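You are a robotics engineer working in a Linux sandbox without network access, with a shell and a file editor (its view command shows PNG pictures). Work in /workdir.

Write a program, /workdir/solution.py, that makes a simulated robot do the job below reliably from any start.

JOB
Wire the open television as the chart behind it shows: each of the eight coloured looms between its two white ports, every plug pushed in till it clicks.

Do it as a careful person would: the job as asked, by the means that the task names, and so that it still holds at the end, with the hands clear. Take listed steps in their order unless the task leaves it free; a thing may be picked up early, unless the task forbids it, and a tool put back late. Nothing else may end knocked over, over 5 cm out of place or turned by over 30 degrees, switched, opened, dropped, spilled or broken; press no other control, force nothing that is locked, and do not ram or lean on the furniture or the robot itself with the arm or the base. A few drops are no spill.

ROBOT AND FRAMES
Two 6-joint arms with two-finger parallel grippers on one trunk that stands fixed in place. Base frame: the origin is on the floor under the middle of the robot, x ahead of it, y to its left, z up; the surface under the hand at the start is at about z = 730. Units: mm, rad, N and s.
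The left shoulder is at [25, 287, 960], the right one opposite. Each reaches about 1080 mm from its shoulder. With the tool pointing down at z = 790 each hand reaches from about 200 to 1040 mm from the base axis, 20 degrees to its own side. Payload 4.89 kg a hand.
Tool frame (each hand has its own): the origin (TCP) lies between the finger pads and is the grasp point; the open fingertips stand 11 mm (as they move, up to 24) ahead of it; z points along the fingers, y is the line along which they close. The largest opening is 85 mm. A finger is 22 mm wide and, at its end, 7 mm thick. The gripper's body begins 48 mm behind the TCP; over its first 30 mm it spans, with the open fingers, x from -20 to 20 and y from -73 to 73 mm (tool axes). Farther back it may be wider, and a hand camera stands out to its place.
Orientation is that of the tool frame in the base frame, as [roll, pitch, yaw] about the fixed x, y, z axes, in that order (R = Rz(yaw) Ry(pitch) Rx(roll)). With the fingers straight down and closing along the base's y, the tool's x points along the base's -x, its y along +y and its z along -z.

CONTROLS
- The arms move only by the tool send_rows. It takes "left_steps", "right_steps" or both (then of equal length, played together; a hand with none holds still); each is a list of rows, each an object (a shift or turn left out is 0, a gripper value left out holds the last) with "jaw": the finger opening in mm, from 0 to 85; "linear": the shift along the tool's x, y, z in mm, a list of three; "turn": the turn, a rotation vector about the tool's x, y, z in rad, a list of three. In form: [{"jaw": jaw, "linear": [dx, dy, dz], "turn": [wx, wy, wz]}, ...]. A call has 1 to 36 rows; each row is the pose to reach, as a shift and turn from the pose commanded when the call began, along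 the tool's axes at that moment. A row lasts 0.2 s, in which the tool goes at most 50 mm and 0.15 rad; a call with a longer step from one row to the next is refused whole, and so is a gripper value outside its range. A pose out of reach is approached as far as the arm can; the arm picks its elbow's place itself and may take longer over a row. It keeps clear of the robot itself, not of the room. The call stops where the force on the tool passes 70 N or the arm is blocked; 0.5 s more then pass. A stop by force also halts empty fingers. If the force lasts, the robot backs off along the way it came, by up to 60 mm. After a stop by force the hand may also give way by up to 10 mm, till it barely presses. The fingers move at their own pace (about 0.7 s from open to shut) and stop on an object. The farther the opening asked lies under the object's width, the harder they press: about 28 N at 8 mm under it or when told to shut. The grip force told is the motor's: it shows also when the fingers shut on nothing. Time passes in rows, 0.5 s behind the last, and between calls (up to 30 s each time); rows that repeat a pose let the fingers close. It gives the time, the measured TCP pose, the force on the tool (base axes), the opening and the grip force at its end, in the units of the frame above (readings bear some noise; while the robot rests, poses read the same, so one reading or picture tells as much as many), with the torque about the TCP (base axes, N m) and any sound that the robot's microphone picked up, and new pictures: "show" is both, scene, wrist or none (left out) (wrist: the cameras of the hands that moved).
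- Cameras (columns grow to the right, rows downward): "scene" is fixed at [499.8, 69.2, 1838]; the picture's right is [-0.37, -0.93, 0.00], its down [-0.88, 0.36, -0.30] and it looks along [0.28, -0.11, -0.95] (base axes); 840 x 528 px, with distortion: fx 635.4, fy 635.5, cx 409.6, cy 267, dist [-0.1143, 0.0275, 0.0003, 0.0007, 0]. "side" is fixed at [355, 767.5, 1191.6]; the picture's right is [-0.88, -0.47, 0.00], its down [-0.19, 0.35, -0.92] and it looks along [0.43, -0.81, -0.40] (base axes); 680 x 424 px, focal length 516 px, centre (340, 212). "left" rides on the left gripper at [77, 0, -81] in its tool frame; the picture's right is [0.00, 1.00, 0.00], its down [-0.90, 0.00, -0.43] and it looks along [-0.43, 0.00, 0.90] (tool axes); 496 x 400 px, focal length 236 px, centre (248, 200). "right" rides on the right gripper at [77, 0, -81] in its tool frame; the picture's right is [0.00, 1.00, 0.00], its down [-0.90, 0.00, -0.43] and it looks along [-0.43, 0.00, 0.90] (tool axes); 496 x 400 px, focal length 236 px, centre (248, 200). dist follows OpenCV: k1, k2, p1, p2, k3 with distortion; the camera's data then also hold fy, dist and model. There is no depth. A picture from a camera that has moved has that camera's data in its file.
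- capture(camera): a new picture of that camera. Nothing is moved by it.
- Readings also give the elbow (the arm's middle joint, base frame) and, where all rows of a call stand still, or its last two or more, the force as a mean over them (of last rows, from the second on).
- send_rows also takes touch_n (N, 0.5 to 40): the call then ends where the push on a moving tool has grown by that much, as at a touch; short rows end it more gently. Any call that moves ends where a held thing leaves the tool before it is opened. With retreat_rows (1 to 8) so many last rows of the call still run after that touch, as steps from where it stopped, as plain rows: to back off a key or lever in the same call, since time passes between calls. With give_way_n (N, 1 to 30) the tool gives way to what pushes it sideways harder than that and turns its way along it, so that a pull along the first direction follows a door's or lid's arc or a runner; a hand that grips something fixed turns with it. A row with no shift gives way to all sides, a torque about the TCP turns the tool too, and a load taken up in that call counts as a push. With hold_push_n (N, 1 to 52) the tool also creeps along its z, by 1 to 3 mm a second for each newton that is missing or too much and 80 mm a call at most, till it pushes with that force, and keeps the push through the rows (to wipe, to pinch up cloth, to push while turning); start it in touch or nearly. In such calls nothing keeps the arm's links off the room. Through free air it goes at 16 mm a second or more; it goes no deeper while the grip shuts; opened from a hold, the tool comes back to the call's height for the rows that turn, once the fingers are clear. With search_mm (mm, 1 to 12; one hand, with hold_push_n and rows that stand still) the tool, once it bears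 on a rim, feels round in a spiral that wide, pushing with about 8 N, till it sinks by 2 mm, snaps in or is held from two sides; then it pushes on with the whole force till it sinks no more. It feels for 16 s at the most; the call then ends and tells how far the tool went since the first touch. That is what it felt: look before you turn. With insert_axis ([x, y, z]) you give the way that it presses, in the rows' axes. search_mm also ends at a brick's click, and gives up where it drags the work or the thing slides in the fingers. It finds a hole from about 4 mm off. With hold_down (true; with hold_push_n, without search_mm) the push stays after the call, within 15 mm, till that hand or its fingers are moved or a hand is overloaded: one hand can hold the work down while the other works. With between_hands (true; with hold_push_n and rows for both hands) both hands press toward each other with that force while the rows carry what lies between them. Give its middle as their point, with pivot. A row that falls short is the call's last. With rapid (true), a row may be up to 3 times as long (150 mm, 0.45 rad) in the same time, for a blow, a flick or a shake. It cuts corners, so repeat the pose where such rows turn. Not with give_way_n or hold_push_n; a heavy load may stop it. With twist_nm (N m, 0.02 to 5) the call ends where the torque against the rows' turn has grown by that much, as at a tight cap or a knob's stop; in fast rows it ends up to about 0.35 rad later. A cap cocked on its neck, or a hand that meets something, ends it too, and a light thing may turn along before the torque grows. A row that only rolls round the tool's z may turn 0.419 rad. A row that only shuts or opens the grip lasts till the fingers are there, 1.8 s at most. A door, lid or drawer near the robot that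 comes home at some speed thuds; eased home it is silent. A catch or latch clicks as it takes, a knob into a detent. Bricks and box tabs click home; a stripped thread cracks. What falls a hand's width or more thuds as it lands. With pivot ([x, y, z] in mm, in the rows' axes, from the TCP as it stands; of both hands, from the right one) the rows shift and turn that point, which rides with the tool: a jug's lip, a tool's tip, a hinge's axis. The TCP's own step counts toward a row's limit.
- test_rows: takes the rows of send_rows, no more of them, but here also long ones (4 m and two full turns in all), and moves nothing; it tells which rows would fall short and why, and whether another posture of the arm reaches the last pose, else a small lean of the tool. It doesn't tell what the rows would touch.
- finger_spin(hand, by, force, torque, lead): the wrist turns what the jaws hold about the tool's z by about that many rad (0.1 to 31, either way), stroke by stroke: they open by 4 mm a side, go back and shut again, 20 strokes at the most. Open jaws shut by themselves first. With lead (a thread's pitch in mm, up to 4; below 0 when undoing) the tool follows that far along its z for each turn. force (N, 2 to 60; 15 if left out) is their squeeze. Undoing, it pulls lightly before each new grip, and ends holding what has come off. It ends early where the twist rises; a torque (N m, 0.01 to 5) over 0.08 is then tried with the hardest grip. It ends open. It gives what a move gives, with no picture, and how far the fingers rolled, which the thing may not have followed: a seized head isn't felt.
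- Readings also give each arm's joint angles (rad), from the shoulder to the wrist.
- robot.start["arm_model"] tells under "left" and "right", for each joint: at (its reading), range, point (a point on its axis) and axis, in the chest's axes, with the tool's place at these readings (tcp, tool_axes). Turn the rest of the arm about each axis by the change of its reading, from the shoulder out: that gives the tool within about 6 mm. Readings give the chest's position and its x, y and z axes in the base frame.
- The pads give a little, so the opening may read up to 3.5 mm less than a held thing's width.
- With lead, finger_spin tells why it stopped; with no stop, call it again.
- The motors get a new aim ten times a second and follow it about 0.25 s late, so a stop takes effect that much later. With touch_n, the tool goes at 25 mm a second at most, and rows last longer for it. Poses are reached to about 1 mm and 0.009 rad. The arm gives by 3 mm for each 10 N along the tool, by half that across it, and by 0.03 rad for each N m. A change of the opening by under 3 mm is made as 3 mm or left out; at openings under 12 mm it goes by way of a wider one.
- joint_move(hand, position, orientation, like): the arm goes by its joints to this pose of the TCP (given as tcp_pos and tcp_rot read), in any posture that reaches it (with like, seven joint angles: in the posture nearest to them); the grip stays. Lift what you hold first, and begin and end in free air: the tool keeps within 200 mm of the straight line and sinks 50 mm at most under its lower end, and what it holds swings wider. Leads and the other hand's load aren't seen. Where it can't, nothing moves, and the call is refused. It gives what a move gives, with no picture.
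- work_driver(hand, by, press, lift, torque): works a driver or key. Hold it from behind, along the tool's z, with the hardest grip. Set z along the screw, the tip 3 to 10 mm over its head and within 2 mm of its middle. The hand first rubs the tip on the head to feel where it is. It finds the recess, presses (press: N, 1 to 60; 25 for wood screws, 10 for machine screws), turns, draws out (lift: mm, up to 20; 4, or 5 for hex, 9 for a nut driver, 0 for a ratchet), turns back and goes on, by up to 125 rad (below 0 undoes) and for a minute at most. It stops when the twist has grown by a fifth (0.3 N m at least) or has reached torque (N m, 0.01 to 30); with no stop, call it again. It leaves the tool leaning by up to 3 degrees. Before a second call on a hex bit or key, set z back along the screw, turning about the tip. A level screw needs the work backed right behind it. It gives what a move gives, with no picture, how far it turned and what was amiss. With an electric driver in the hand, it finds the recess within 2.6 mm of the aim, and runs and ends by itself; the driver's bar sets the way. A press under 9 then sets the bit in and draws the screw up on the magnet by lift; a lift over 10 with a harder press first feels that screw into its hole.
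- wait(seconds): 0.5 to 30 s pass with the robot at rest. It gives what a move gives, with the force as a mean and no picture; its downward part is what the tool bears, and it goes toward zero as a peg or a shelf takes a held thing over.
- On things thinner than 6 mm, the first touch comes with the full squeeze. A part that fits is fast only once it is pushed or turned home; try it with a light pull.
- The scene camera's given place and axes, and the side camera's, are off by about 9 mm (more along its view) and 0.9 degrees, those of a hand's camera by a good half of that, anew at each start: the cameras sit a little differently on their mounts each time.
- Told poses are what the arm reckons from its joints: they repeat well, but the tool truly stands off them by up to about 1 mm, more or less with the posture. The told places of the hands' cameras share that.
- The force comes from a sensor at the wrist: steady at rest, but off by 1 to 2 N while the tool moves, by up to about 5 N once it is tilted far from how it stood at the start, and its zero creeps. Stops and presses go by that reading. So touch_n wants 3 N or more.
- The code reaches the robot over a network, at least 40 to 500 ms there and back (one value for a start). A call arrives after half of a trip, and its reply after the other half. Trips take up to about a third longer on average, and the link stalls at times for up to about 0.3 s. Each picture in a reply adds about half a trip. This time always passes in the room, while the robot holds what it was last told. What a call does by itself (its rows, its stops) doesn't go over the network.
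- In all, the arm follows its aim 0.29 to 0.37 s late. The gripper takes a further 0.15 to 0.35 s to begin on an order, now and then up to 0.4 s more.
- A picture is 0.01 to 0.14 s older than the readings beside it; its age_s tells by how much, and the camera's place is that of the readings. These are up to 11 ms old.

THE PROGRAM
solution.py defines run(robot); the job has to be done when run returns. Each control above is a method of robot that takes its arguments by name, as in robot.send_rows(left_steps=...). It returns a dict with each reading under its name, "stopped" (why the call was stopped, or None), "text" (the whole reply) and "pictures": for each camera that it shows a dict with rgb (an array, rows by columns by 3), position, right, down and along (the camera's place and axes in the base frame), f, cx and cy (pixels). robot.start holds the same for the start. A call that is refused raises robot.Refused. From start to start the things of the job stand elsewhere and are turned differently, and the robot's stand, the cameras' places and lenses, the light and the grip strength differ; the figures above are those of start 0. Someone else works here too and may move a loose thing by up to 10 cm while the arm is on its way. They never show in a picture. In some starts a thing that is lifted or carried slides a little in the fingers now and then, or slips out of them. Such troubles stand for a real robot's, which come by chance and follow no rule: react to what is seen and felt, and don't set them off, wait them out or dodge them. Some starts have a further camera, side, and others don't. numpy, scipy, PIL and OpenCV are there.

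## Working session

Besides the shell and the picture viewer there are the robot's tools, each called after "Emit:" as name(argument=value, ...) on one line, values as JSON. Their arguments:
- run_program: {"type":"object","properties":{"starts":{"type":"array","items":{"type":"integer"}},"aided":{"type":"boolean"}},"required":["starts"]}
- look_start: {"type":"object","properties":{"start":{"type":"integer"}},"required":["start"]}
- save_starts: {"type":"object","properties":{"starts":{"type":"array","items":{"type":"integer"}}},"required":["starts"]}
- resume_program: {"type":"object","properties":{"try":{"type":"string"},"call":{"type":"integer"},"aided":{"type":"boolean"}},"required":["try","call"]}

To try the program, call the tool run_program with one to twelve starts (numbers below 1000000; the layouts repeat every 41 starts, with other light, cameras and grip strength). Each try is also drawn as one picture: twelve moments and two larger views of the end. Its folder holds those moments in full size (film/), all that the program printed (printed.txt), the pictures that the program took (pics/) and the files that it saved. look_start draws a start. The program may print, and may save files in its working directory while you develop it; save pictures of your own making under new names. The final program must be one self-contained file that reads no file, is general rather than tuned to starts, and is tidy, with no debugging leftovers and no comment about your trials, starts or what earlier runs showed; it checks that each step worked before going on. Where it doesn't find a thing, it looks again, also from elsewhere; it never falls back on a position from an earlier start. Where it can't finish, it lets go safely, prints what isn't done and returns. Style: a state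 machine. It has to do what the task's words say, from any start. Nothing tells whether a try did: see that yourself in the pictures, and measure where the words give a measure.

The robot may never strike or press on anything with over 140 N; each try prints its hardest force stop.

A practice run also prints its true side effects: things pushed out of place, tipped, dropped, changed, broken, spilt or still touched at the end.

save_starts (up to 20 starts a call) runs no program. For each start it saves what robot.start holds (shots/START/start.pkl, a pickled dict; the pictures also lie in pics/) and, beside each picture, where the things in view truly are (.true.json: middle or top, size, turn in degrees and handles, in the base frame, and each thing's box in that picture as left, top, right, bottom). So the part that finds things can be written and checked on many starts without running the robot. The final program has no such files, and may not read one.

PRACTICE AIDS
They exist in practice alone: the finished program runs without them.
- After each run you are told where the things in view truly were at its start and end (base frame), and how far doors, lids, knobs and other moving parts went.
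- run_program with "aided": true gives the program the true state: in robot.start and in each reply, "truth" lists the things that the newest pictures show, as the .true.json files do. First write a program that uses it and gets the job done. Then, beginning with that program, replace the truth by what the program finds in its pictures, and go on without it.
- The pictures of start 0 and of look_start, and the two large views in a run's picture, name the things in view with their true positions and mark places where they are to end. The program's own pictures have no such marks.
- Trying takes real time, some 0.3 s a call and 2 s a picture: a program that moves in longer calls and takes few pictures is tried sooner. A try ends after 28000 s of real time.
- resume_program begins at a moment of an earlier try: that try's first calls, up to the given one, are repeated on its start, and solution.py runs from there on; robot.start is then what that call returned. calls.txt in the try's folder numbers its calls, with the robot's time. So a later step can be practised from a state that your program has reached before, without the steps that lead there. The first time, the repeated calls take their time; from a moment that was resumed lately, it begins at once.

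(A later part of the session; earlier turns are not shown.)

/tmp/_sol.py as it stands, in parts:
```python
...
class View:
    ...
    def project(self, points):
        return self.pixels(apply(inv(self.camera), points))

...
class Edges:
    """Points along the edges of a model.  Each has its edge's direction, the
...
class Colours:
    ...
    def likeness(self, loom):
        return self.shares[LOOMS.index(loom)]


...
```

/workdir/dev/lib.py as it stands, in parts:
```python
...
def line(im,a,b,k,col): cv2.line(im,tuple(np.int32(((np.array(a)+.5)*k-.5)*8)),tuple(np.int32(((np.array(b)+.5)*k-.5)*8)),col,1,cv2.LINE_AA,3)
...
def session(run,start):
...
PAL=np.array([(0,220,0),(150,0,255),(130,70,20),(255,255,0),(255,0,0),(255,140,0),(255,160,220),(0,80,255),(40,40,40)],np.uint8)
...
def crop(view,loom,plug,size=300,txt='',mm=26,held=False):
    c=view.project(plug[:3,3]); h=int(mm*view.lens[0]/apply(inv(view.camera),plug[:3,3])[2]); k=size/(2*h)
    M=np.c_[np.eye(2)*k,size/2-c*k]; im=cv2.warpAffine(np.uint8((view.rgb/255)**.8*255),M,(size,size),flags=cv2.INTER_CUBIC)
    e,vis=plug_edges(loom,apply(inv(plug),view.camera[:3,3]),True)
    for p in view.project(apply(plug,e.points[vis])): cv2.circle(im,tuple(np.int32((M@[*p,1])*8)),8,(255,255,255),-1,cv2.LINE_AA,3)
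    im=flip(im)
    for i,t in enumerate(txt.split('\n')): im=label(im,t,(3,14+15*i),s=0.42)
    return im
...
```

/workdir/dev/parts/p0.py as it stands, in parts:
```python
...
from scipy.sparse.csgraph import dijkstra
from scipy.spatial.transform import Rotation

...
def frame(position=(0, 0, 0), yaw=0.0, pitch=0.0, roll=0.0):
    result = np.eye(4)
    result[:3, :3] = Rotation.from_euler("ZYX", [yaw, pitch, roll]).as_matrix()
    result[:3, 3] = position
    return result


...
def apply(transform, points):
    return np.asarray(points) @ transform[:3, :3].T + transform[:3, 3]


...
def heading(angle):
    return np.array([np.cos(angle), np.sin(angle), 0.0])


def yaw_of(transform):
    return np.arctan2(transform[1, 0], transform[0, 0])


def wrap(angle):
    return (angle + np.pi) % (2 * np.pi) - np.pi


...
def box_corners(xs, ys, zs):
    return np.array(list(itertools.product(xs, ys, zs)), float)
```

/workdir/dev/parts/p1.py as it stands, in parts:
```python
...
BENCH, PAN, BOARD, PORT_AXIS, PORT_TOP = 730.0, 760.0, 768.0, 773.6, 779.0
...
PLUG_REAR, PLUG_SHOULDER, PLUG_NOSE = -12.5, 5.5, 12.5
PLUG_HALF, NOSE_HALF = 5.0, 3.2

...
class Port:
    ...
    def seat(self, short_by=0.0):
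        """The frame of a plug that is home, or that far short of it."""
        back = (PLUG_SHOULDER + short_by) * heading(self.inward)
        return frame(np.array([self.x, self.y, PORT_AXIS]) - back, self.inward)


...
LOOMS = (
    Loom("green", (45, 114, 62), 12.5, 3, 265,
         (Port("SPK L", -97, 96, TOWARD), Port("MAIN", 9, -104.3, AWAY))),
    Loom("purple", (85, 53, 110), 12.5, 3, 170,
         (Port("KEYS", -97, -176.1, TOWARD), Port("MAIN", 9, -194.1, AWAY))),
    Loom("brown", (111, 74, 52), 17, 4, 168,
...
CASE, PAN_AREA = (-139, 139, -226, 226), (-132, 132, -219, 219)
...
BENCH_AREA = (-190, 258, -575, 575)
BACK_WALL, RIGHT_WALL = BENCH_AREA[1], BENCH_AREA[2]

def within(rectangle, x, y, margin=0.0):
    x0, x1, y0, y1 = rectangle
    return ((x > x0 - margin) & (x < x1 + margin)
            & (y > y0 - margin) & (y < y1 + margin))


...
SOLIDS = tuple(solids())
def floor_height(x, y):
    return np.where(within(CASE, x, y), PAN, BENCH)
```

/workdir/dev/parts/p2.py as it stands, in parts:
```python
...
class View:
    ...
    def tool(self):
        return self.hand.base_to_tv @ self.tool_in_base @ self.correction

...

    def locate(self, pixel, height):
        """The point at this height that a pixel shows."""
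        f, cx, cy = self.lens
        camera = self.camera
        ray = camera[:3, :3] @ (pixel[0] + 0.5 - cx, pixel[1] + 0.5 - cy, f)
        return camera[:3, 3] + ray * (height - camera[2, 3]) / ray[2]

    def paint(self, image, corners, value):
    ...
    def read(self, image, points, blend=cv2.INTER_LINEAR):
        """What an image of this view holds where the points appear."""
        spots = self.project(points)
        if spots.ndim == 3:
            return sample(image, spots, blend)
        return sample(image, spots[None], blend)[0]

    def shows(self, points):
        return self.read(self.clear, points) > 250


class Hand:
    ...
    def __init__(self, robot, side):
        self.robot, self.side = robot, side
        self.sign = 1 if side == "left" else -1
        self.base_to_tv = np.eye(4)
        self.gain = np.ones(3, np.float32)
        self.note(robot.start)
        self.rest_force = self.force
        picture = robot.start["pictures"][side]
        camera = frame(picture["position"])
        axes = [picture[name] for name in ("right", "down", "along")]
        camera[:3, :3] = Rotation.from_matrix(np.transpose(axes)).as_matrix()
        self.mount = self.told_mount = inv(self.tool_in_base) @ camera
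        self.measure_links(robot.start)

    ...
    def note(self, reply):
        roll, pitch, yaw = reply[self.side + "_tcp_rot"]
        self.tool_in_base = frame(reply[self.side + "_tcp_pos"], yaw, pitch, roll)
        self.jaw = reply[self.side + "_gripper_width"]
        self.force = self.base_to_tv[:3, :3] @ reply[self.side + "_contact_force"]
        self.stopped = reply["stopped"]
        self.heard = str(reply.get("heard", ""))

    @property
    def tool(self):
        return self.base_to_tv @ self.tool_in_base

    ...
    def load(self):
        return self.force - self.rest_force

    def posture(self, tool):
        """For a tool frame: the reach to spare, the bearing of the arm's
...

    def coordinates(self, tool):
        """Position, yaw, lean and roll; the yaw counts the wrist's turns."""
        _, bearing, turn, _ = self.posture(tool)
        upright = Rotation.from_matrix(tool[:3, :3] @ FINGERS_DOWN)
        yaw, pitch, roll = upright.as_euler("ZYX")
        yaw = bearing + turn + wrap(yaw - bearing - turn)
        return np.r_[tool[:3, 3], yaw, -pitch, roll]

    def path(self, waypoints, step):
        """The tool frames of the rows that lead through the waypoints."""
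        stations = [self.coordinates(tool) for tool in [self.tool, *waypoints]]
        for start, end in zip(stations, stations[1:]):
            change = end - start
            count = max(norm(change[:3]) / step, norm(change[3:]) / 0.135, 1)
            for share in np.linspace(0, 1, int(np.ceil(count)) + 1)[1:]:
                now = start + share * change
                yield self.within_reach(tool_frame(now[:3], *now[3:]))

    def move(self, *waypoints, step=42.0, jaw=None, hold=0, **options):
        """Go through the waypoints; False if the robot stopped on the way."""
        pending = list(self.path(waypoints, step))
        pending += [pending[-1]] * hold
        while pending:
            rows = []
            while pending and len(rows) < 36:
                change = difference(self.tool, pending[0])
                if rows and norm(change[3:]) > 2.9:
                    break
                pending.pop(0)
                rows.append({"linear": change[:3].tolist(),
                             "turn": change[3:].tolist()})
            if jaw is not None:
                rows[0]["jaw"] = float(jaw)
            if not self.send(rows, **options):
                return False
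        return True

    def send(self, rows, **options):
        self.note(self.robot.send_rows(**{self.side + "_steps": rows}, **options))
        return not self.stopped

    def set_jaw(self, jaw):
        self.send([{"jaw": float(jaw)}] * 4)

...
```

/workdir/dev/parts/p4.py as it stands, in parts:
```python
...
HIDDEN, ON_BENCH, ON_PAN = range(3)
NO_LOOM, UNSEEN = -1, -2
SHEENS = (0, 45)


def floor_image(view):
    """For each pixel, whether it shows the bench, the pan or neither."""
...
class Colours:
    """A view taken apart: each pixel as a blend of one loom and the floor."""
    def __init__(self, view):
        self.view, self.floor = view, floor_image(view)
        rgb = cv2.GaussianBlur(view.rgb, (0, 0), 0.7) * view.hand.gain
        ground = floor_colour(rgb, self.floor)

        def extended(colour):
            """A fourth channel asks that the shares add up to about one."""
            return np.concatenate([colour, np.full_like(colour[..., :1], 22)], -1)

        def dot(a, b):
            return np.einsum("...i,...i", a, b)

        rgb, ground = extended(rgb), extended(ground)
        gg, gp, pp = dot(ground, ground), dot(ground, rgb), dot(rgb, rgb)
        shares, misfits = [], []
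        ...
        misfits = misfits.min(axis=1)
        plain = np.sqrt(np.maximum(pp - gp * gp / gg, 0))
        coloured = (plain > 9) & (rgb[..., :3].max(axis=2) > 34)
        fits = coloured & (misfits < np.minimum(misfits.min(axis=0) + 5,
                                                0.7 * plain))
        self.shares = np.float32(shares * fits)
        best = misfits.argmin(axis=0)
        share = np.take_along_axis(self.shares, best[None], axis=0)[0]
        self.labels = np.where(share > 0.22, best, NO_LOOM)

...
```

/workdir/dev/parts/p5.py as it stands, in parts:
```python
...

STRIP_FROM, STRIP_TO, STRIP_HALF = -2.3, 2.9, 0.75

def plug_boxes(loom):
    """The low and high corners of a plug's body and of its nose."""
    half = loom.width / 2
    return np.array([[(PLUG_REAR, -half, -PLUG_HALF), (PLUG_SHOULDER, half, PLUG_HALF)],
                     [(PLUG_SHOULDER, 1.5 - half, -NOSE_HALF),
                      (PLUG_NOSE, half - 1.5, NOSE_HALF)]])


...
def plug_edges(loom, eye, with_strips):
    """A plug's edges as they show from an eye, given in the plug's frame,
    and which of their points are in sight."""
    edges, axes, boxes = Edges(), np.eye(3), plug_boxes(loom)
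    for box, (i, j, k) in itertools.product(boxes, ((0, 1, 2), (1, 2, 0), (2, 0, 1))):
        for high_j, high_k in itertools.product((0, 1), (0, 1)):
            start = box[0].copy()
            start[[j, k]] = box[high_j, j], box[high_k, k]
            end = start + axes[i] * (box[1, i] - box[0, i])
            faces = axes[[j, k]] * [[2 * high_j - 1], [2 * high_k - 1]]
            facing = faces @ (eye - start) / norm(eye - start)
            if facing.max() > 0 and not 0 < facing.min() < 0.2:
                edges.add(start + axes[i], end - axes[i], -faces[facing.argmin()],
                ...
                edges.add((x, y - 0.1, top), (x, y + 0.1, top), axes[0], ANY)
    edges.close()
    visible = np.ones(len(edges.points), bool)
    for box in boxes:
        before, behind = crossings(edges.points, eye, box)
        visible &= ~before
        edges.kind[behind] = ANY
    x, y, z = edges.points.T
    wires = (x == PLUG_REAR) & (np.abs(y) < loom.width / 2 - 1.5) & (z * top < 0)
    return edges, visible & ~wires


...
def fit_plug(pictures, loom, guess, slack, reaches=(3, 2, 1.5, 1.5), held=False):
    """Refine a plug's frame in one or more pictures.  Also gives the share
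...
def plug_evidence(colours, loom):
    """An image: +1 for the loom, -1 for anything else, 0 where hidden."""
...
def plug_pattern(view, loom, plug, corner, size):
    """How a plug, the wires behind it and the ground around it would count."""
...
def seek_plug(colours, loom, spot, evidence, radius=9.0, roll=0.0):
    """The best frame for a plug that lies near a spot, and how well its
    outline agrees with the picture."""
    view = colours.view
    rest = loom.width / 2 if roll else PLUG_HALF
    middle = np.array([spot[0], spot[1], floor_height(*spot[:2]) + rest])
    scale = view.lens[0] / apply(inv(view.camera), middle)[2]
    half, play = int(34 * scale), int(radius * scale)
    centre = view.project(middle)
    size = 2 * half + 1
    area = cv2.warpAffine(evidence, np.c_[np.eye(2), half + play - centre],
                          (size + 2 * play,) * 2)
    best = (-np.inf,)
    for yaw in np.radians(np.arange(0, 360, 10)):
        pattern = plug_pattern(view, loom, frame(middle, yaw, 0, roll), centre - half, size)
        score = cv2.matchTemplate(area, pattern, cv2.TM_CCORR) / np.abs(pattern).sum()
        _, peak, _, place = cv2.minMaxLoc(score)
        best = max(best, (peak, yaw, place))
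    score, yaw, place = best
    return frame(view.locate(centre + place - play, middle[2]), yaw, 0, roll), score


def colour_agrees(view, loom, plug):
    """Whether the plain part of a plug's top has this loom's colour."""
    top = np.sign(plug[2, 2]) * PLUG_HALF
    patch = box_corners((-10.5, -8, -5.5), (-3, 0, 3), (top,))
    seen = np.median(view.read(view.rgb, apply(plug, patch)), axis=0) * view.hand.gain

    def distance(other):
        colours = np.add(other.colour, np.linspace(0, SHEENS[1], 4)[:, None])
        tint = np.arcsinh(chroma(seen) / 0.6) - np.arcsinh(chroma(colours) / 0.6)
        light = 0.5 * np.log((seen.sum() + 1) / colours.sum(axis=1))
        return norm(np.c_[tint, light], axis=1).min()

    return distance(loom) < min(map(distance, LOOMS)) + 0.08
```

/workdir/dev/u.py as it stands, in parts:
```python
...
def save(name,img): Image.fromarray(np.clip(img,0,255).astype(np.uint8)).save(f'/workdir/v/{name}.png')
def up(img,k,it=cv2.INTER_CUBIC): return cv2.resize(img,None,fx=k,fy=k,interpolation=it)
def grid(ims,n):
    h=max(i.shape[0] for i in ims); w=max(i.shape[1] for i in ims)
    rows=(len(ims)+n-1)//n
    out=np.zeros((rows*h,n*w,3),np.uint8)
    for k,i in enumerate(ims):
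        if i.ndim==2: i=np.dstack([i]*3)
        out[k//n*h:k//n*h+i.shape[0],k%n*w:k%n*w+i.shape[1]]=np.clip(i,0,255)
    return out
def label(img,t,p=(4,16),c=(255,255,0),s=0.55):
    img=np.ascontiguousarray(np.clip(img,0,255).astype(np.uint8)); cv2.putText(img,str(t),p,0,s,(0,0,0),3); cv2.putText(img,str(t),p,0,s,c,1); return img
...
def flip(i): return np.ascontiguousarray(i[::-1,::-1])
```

```bash
cd /workdir/dev/parts && python - <<'E'
import re
def sub(f,a,b):
    s=open(f).read(); assert s.count(a)==1,(f,a,s.count(a)); open(f,'w').write(s.replace(a,b))
sub('p0.py','''def wrap(angle):''','''def pitch_of(transform):
    return -np.arcsin(np.clip(transform[2, 0], -1, 1))


def bearing_of(vector):
    return np.arctan2(vector[1], vector[0])


def distance(one, other):
    """How far two frames lie apart, seen from above."""
    return norm(one[:2, 3] - other[:2, 3])


def wrap(angle):''')
sub('p1.py','PLUG_HALF, NOSE_HALF = 5.0, 3.2','PLUG_HALF, NOSE_HALF = 5.0, 2.8\nCORD = 4.0')
sub('p1.py','BACK_WALL, RIGHT_WALL = BENCH_AREA[1], BENCH_AREA[2]','BACK_WALL, RIGHT_WALL = 258.0, -585.0')
sub('p2.py','''    def locate(self, pixel, height):
        """The point at this height that a pixel shows."""
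        f, cx, cy = self.lens
        camera = self.camera
        ray = camera[:3, :3] @ (pixel[0] + 0.5 - cx, pixel[1] + 0.5 - cy, f)
        return camera[:3, 3] + ray * (height - camera[2, 3]) / ray[2]
''','''    def locate(self, column, row, height):
        """The points at this height that these pixels show."""
        f, cx, cy = self.lens
        camera = self.camera
        rays = np.stack(np.broadcast_arrays(column + 0.5 - cx, row + 0.5 - cy, f),
                        axis=-1) @ camera[:3, :3].T
        lengths = (height - camera[2, 3]) / np.minimum(rays[..., 2], -1.0)
        return camera[:3, 3] + rays * lengths[..., None]

    def scale(self, points):
        """Pixels to the millimetre."""
        depth = apply(inv(self.camera), points)[..., 2]
        return self.lens[0] / np.maximum(depth, 1.0)
''')
sub('p2.py','''        self.heard = str(reply.get("heard", ""))
''','''        self.heard += str(reply.get("heard", ""))
''')
sub('p2.py','''        self.note(robot.start)
''','''        self.heard = ""
        self.note(robot.start)
''')
sub('p2.py','''    def coordinates(self, tool):''','''    def stretched(self, tool):
        """The tool frame, tilted toward the shoulder as far as need be."""
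        axis = heading(self.posture(tool)[1] - np.pi / 2)
        for tilt in np.arange(0, 0.61, 0.1):
            tilted = tool.copy()
            tilted[:3, :3] = Rotation.from_rotvec(tilt * axis).as_matrix() @ tool[:3, :3]
            if self.posture(tilted)[0] > 10:
                break
        return tilted

    def coordinates(self, tool):''')
sub('p2.py','''    def path(self, waypoints, step):
        """The tool frames of the rows that lead through the waypoints."""
        stations = [self.coordinates(tool) for tool in [self.tool, *waypoints]]''','''    def path(self, waypoints, step=42.0):
        """The tool frames of the rows that lead through the waypoints."""
        stations = [self.coordinates(tool) for tool in waypoints]''')
sub('p2.py','pending = list(self.path(waypoints, step))','pending = list(self.path([self.tool, *waypoints], step))')
sub('p2.py','''    def set_jaw(self, jaw):''','''    def shift(self, vector, **options):
        """Shift the commanded pose, which differs from the measured one while
        the arm is under load."""
        linear = self.tool[:3, :3].T @ vector
        shares = np.linspace(0, 1, int(norm(vector) / 4) + 2)[1:]
        return self.send([{"linear": (share * linear).tolist()} for share in shares],
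                         **options)

    def set_jaw(self, jaw):''')
sub('p5.py','STRIP_FROM, STRIP_TO, STRIP_HALF = -2.3, 2.9, 0.75','STRIP_FROM, STRIP_TO = -2.45, 2.9\nBEVEL = 0.2')
sub('p5.py','''    edges, axes, boxes = Edges(), np.eye(3), plug_boxes(loom)
''','''    edges, axes = Edges(), np.eye(3)
    boxes = plug_boxes(loom) + [[[BEVEL], [-BEVEL]], [[0], [0]]]
''')
sub('p5.py','wires = (x == PLUG_REAR) &','wires = (x < PLUG_REAR + 0.5) &')
sub('p5.py','scale = view.lens[0] / apply(inv(view.camera), middle)[2]','scale = view.scale(middle)')
sub('p5.py','view.locate(centre + place - play, middle[2])','view.locate(*(centre + place - play), middle[2])')
sub('p5.py','''    def distance(other):''','''    def unlikeness(other):''')
sub('p5.py','return distance(loom) < min(map(distance, LOOMS)) + 0.08','return unlikeness(loom) < min(map(unlikeness, LOOMS)) + 0.08')
E
cat >> p5.py <<'E'
def plug_corners(loom, plug, margin=0.0):
    half = loom.width / 2 + margin
    return apply(plug, box_corners((PLUG_REAR - margin, PLUG_NOSE + margin),
                                   (-half, half), (-PLUG_HALF, PLUG_HALF)))


def in_sight(view, loom, plug, margin):
    return (view.shows(plug_corners(loom, plug, margin)).all()
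            and view.scale(plug[:3, 3]) > COARSEST_SCALE)


@dataclass(eq=False)
class Plug:
    """A loose plug, as last seen."""
    loom: Loom
    frame: np.ndarray
    score: float


def find_plugs(colours, loom, taken):
    """The plugs of a loom that lie in a picture, apart from those at the
    frames that are taken.  They are thicker than their cord."""
    view, evidence = colours.view, plug_evidence(colours, loom)
    thickness = cv2.distanceTransform(np.uint8(evidence > 0), cv2.DIST_L2, 5)
    thickness *= ((colours.floor != HIDDEN) & (colours.scale > COARSEST_SCALE)) / colours.scale
    for _ in range(4):
        _, peak, _, (column, row) = cv2.minMaxLoc(thickness)
        if peak < 3.6:
            break
        spot = colours.spots[row, column]
        cv2.circle(thickness, (column, row), int(18 * colours.scale[row, column]), 0, -1)
        if any(distance(frame(spot), other) < 17 for other in taken):
            continue
        guess, score = seek_plug(colours, loom, spot, evidence)
        if score > 0.35 and in_sight(view, loom, guess, 0):
            plug, met = fit_plug([colours], loom, guess, [2, 2, 0.1, 1e-3, 1e-3, 0.1], (2, 1.5))
            if colour_agrees(view, loom, plug):
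                yield Plug(loom, plug, score + met)


def measure_plug(pictures, loom, near):
    """A plug's place and tilt from two close pictures; None if it is gone."""
    found = [seek_plug(colours, loom, near[:3, 3], plug_evidence(colours, loom), 14)
             for colours in pictures]
    if min(score for _, score in found) < 0.3:
        return None
    eyes = [colours.view.camera[:3, 3] for colours in pictures]
    rays = [(plug[:3, 3] - eye) / norm(plug[:3, 3] - eye)
            for (plug, _), eye in zip(found, eyes)]
    across = [np.eye(3) - np.outer(ray, ray) for ray in rays]
    middle = np.linalg.solve(sum(across), sum(a @ eye for a, eye in zip(across, eyes)))
    best, score = max(found, key=lambda entry: entry[1])
    guesses = [best, frame(middle, yaw_of(best))]
    guesses += [frame(middle, yaw_of(best), pitch) for pitch in (-0.2, 0.2)]
    plug, met = max((fit_plug(pictures, loom, guess, [3, 3, 1.5, 0.1, 0.1, 0.15])
                     for guess in guesses), key=lambda fit: fit[1])
    if met < 0.3 or not colour_agrees(pictures[-1].view, loom, plug):
        return None
    return Plug(loom, plug, score + met)


E
python - <<'E'
def sub(f,a,b):
    s=open(f).read(); assert s.count(a)==1,(f,a,s.count(a)); open(f,'w').write(s.replace(a,b))
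sub('p4.py','SHEENS = (0, 45)','SHEENS = (0, 45)\nCOARSEST_SCALE = 0.7')
sub('p4.py','''        self.view, self.floor = view, floor_image(view)
''','''        self.view, self.floor = view, floor_image(view)
        rows, columns = np.indices(self.floor.shape)
        self.spots = view.locate(columns, rows, PLUG_HALF
                                 + np.where(self.floor == ON_BENCH, BENCH, PAN))
        self.scale = view.scale(self.spots)
''')
sub('p4.py','share > 0.22','share > 0.35')
E
cat > p6.py <<'E'
# -------------------------------------------------------------- the layout

CELL = 1.5


class Layout:
    """What is known of the looms: the ports that are filled, the loose plugs,
    a map of the colours on the floor, and the cords traced on that map."""

    def __init__(self):
        x, y = np.mgrid[BENCH_AREA[0]:BENCH_AREA[1]:CELL,
                        BENCH_AREA[2]:BENCH_AREA[3]:CELL]
        self.points = np.dstack([x, y, floor_height(x, y) + CORD / 2])
        self.floor = np.where(within(CASE, x, y), ON_PAN, ON_BENCH)
        self.bare = (within(PAN_AREA, x, y) | ~within(CASE, x, y))
        self.bare &= within(BENCH_AREA, x, y, -CELL)
        for rectangle, _, _ in SOLIDS:
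            self.bare &= ~within(rectangle, x, y)
        self.labels = np.full(x.shape, UNSEEN)
        self.seated, self.plugs, self.cords = set(), [], {}

    def cells(self, points):
        index = np.rint((np.asarray(points)[..., :2] - self.points[0, 0, :2]) / CELL)
        index = np.clip(index, 0, np.subtract(self.labels.shape, 1)).astype(int)
        return index[..., 0], index[..., 1]

    def seats(self, loom):
        return [port.seat() for port in loom.ports if port in self.seated]

    def open_ports(self, loom):
        return [port for port in loom.ports if port not in self.seated]

    def loose(self, loom):
        return [plug for plug in self.plugs if plug.loom is loom]

    def ends(self, loom):
        return self.seats(loom) + [plug.frame for plug in self.loose(loom)]

    def add(self, plug):
        """A new sighting replaces older ones at that place, and the poorest
        if the loom would have more than two plugs."""
        rivals = [old for old in self.loose(plug.loom)
                  if distance(old.frame, plug.frame) > 16]
        rivals = sorted([plug, *rivals], key=lambda rival: -rival.score)
        self.plugs = [old for old in self.plugs if old.loom is not plug.loom]
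        self.plugs += rivals[:len(self.open_ports(plug.loom))]

    def forget(self, loom):
        self.plugs = [plug for plug in self.plugs if plug.loom is not loom]
        self.labels[self.labels == LOOMS.index(loom)] = UNSEEN

    def update(self, colours):
        view = colours.view
        floor, labels = (view.read(np.int16(image), self.points, cv2.INTER_NEAREST)
                         for image in (colours.floor, colours.labels))
        seen = (floor == self.floor) & (view.scale(self.points) > COARSEST_SCALE)
        self.labels[seen] = labels[seen]
        self.plugs = [plug for plug in self.plugs
                      if not in_sight(view, plug.loom, plug.frame, 3)]
        for loom in LOOMS:
            if self.open_ports(loom):
                for plug in find_plugs(colours, loom, self.seats(loom)):
                    self.add(plug)

    def trace_cords(self):
        self.cords = {loom: self.trace(loom) for loom in LOOMS if self.ends(loom)}

    def trace(self, loom):
        """The points of a cord from its first known end to the other, or as
        far as it can be followed."""
        own = self.labels == LOOMS.index(loom)
        middle = np.minimum(ndimage.gaussian_filter(np.float32(own), 0.8) / 0.8, 1)
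        toll = (1 + (1 - middle) * np.where(self.labels == NO_LOOM, 9, 3)).ravel()
        width = own.shape[1]
        steps = {1: 1.0, width - 1: 1.41, width: 1.0, width + 1: 1.41}
        graph = sparse.diags([(toll[:-k] + toll[k:]) * length * CELL / 2
                              for k, length in steps.items()], list(steps), format="csr")
        roots = [np.ravel_multi_index(self.cells(apply(end, (PLUG_REAR - 2, 0, 0))), own.shape)
                 for end in self.ends(loom)]
        costs, previous = dijkstra(graph, False, roots[0], True, limit=5 * loom.span)
        points = self.points.reshape(-1, 3)
        if len(roots) > 1 and np.isfinite(costs[roots[1]]):
            path = [roots[1]]
        else:
            gain = norm(points - points[roots[0]], axis=1) - 0.3 * costs
            path = [gain.argmax()]
        while previous[path[-1]] >= 0:
            path.append(previous[path[-1]])
        return ndimage.gaussian_filter1d(points[path[::-1]], 2, axis=0, mode="nearest")

    def outline(self, loom):
        """Points along a loom's cord and over its plugs."""
        x, y = np.mgrid[PLUG_REAR:PLUG_NOSE:2.0, 2 - loom.width / 2:loom.width / 2 - 1:2.0]
        face = np.dstack([x, y, 0 * x]).reshape(-1, 3)
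        return np.vstack([self.cords.get(loom, np.empty((0, 3))),
                          *[apply(end, face) for end in self.ends(loom)]])

    def lies_on(self, upper, lower):
        """Where two looms meet, the upper one's colour shows."""
        one, other = self.outline(upper), self.outline(lower)
        meet = cdist(one[:, :2], other[:, :2]) < 2
        shown = self.labels[self.cells(np.vstack([one[meet.any(axis=1)],
                                                  other[meet.any(axis=0)]]))]
        return (np.sum(shown == LOOMS.index(upper))
                > 1.5 * np.sum(shown == LOOMS.index(lower)) + 1)

    def room(self, loom):
        """Two maps of distances: to the nearest solid thing or plug of
        another loom, and to the nearest cord of another loom."""
        plugs, cords = np.ones((2, *self.labels.shape), bool)
        for other in LOOMS:
            for end in self.seats(other) if other is loom else self.ends(other):
                plugs[self.cells(plug_corners(other, end))] = False
            if other is not loom and other in self.cords:
                cords[self.cells(self.cords[other])] = False
        return [CELL * cv2.distanceTransform(np.uint8(free), cv2.DIST_L2, 5)
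                for free in (plugs & self.bare, cords)]


E
sed -i 's/^from scipy.spatial.transform import Rotation/from scipy.spatial.distance import cdist\nfrom scipy.spatial.transform import Rotation/' p0.py
cd .. && cat >> lib.py <<'E'
def showmap(L,k=1,sl=np.s_[:,:]):
    im=np.zeros(L.labels.shape+(3,),np.uint8)+np.where(L.bare,70,30)[...,None].astype(np.uint8)
    im[L.labels==UNSEEN]//=2
    for i in range(8): im[L.labels==i]=PAL[i]
    im=np.ascontiguousarray(up(im,k,cv2.INTER_NEAREST))
    px=lambda P:((np.asarray(P)[...,:2]-L.points[0,0,:2])/CELL)[...,::-1]
    for l,c in L.cords.items():
        q=px(c)
        for a,b in zip(q[::4],q[2::4]): line(im,a,b,k,(255,255,255))
    for l in LOOMS:
        for e in L.ends(l):
            w=l.width/2; q=px(apply(e,[(-12.5,-w,0),(5.5,-w,0),(16,0,0),(5.5,w,0),(-12.5,w,0),(-12.5,-w,0)]))
            for a,b in zip(q,q[1:]): line(im,a,b,k,(255,255,255))
    return flip(im)
E
cat > t14.py <<'E'
from lib import *
ims=[]
for s in (1,5,13,14,29,31):
    H,view=session(9,s); L=Layout(); t0=time.time()
    for n in (9,8,20,19): L.update(Colours(view(n)))
    t1=time.time(); L.trace_cords()
    print(s,round(t1-t0,1),round(time.time()-t1,1),' '.join(f'{p.loom.name}{p.score:.2f}' for p in L.plugs))
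    print('   ',[(a.name,b.name) for a in LOOMS for b in LOOMS if a is not b and L.lies_on(a,b)],[int(norm(np.diff(c,axis=0),axis=1).sum()) for c in L.cords.values()])
    im=showmap(L,2); ims.append(label(np.hstack([im[:,40:500],im[:,-500:-40]]),s))
    pickle.dump(L,open(f'/tmp/L{s}.pkl','wb')) if 0 else None
save('t',grid(ims,2))
E
python t14.py
```

```text
1 2.1 0.2 green1.72 green1.71 brown1.46 brown1.27 red1.62 red1.54 pink1.74 pink1.35 yellow1.76 yellow1.70 purple1.54 purple1.28 orange1.43 orange1.07 blue1.27
    [('purple', 'orange')] [237, 144, 143, 144, 163, 162, 183, 190]
5 2.1 0.2 green1.64 green1.32 red1.46 red0.88 pink1.74 pink1.71 brown1.55 purple1.32 purple1.04 yellow1.74 yellow1.21 orange1.51 orange1.26 blue1.14
    [('pink', 'red')] [261, 154, 178, 144, 181, 163, 162, 192]
13 2.4 0.2 green1.77 green1.36 red1.27 red1.19 pink1.06 pink1.03 brown1.62 brown1.25 purple1.25 purple1.16 yellow1.25 yellow1.06 orange1.80 orange1.50 blue0.93
    [('purple', 'blue'), ('brown', 'pink'), ('yellow', 'orange')] [261, 146, 175, 163, 189, 163, 198, 190]
14 2.2 0.2 green1.40 green1.26 red1.71 red1.06 pink1.70 pink1.04 brown1.53 brown1.47 purple1.38 purple1.18 yellow1.24 yellow1.23 orange1.92 orange1.79 blue1.32 blue1.17
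    [('green', 'pink'), ('brown', 'green'), ('orange', 'yellow'), ('pink', 'brown')] [262, 146, 145, 145, 168, 162, 181, 160]
29 2.3 0.2 brown1.75 brown1.73 green1.50 green1.42 red1.73 red1.13 pink1.91 pink1.35 yellow1.54 yellow1.37 purple1.53 purple1.40 orange1.71 orange1.26 blue1.40
    [('orange', 'purple')] [261, 146, 143, 143, 183, 161, 183, 194]
31 2.2 0.2 green1.66 green1.40 red1.68 red1.08 pink1.62 pink1.16 brown1.71 brown1.26 yellow1.49 yellow1.43 purple1.36 purple1.30 orange1.51 orange1.34 blue1.53
    [('green', 'red'), ('purple', 'blue'), ('red', 'brown'), ('pink', 'green')] [236, 144, 172, 144, 181, 185, 185, 215]
```

View /workdir/v/t.png

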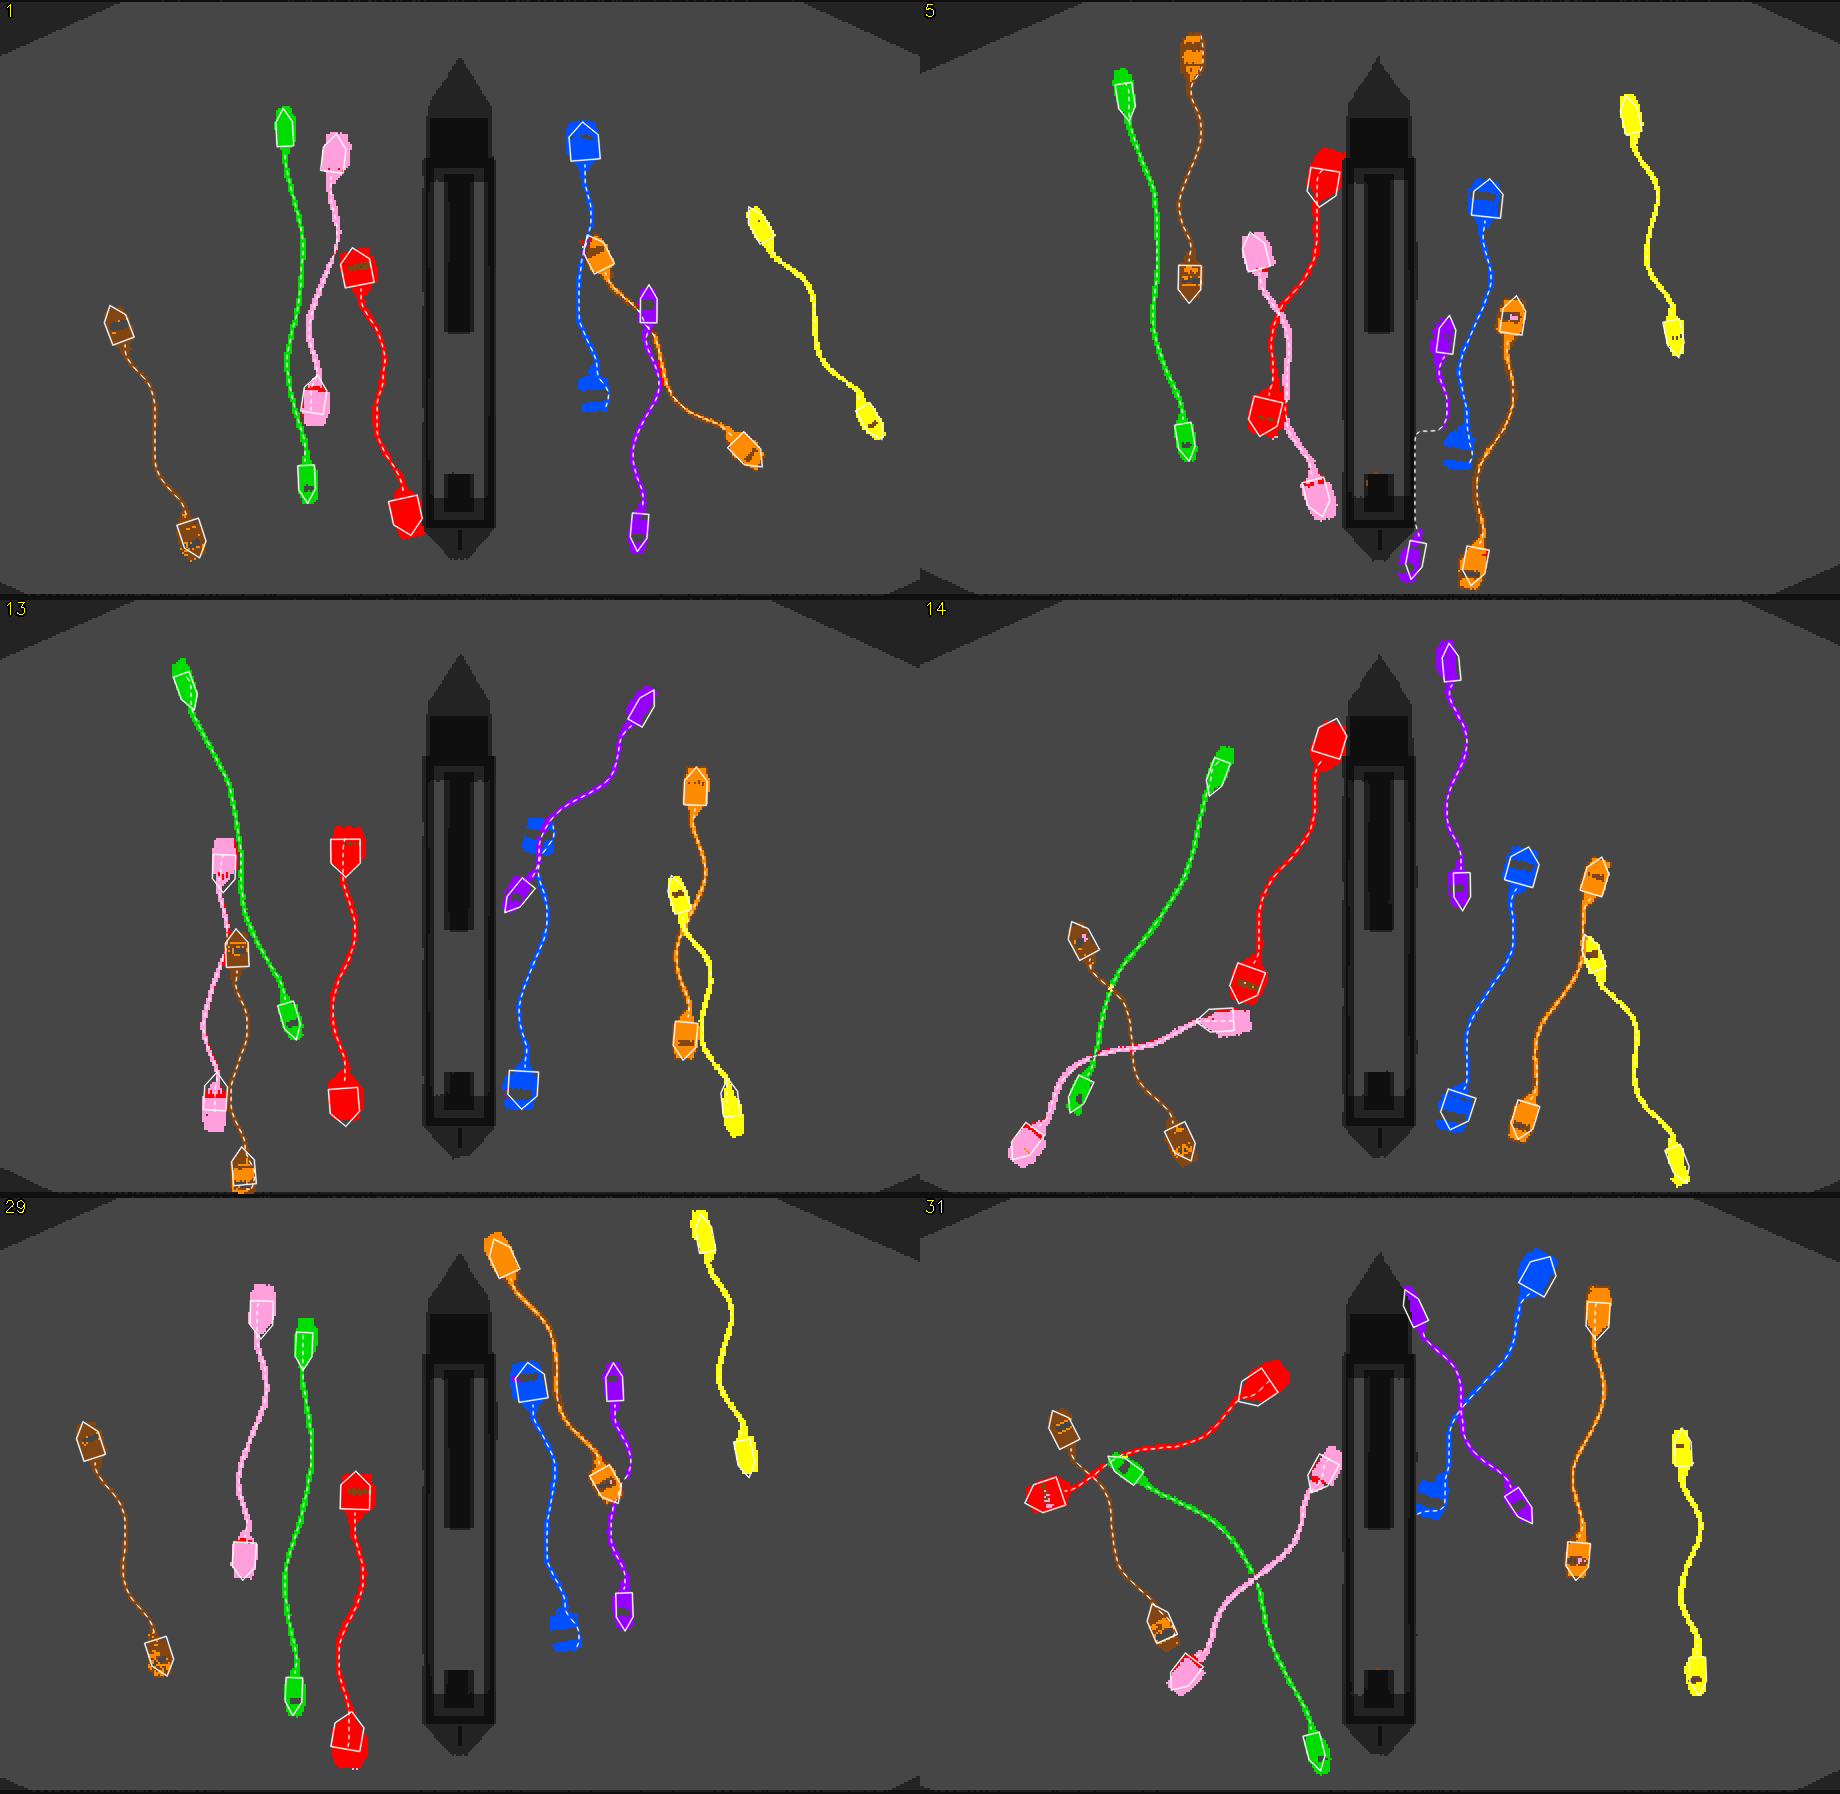

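```bash
cd /workdir/dev && cat > sub.py <<'E'
def sub(f,a,b):
    f='/workdir/dev/parts/'+f
    s=open(f).read(); assert s.count(a)==1,(f,a,s.count(a)); open(f,'w').write(s.replace(a,b))
def between(f,a,b,new):
    f='/workdir/dev/parts/'+f
    s=open(f).read(); i=s.index(a); j=s.index(b,i) if b else len(s); open(f,'w').write(s[:i]+new+s[j:])
E
python - <<'E'
from sub import *
between('p5.py','def plug_pattern','def colour_agrees','''def plug_pattern(view, loom, plug, corner, size):
    """How a plug, the wires behind it and the ground around it would count."""
    body, nose = (box_corners(*box.T) for box in plug_boxes(loom))
    half = loom.width / 2
    around = box_corners((PLUG_REAR - 3, PLUG_NOSE + 7), (-half - 3, half + 3), (-5, 5))
    wake = box_corners((PLUG_REAR - 9, PLUG_REAR), (1 - half, half - 1), (-5, 3))
    wires = np.vstack([box_corners((PLUG_REAR,), (3 - half, half - 3), (0, 2)),
                       box_corners((PLUG_REAR - 9,), (-1, 1), (-1, 1))])
    strips = box_corners((STRIP_FROM - 0.5, STRIP_TO + 0.5), (1 - half, half - 1), (PLUG_HALF,))
    pattern = np.zeros((size, size), np.float32)
    for corners, value in ((around, -0.7), (wake, 0), (wires, 0.7), (nose, 1), (body, 1),
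                           (strips, 0)):
        outline = view.project(apply(plug, corners)) - corner
        cv2.fillConvexPoly(pattern, cv2.convexHull(np.int32(outline * 8)), value, shift=3)
    return pattern


def cord_behind(colours, loom, plug):
    """How much more of the loom's colour trails behind a plug than ahead."""
    radius, angle = np.mgrid[17:36:3.0, -0.5:0.51:0.04]
    fan = np.dstack([radius * np.cos(angle), radius * np.sin(angle), 0 * angle - 2])
    behind, ahead = (
        np.minimum(colours.view.read(colours.likeness(loom), apply(plug, fan * (way, 1, 1)))
                   .max(axis=1), 0.5).mean() for way in (-1, 1))
    return 2 * (behind - ahead)


def seek_plug(colours, loom, spot, evidence, radius=9.0):
    """The best frame for a plug that lies near a spot, and how well its
    outline agrees with the picture."""
    view = colours.view
    middle = np.array([spot[0], spot[1], floor_height(*spot[:2]) + PLUG_HALF])
    scale, centre = view.scale(middle), view.project(middle)
    half, play = int(34 * scale), int(radius * scale)
    size = 2 * half + 1
    area = cv2.warpAffine(evidence, np.c_[np.eye(2), half + play - centre],
                          (size + 2 * play,) * 2)
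    trials = []
    for yaw in np.radians(np.arange(0, 360, 10)):
        pattern = plug_pattern(view, loom, frame(middle, yaw), centre - half, size)
        scores = cv2.matchTemplate(area, pattern, cv2.TM_CCORR) / np.abs(pattern).sum()
        _, score, _, place = cv2.minMaxLoc(scores)
        plug = frame(view.locate(*(centre + place - play), middle[2]), yaw)
        trials.append((score + 0.2 * cord_behind(colours, loom, plug), plug, score))
    return max(trials, key=lambda trial: trial[0])[1:]


''')
E
cat >> t14.py <<'E'
E
cat > t15.py <<'E'
from lib import *
ims=[]
for s in (1,5,13,14,29,31):
    H,view=session(9,s)
    for n in (8,19):
        v=view(n); c=Colours(v)
        for l in LOOMS:
            ev=plug_evidence(c,l)
            th=cv2.distanceTransform(np.uint8(ev>0),cv2.DIST_L2,5)*((c.floor!=HIDDEN)&(c.scale>.7))/c.scale
            for _ in range(3):
                _,peak,_,(col,row)=cv2.minMaxLoc(th)
                if peak<3.2: break
                cv2.circle(th,(col,row),int(18*c.scale[row,col]),0,-1)
                g,sc=seek_plug(c,l,c.spots[row,col],ev)
                if not in_sight(v,l,g,0): continue
                P,q=fit_plug([c],l,g,[2,2,.1,1e-3,1e-3,.1],(2,1.5)); ok=colour_agrees(v,l,P)
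                if sc>.3 and (ok or l.name in('blue','purple','green')) : ims.append((sc+q-2*(not ok),crop(v,l,P,size=190,txt=f'{s} {n} {l.name} {peak:.1f}\n{sc:.2f} {q:.2f} {ok}')))
ims.sort(key=lambda x:x[0]); print(len(ims))
save('t',grid([i for _,i in ims[:50]],10))
E
python t15.py
```

```text
116
```

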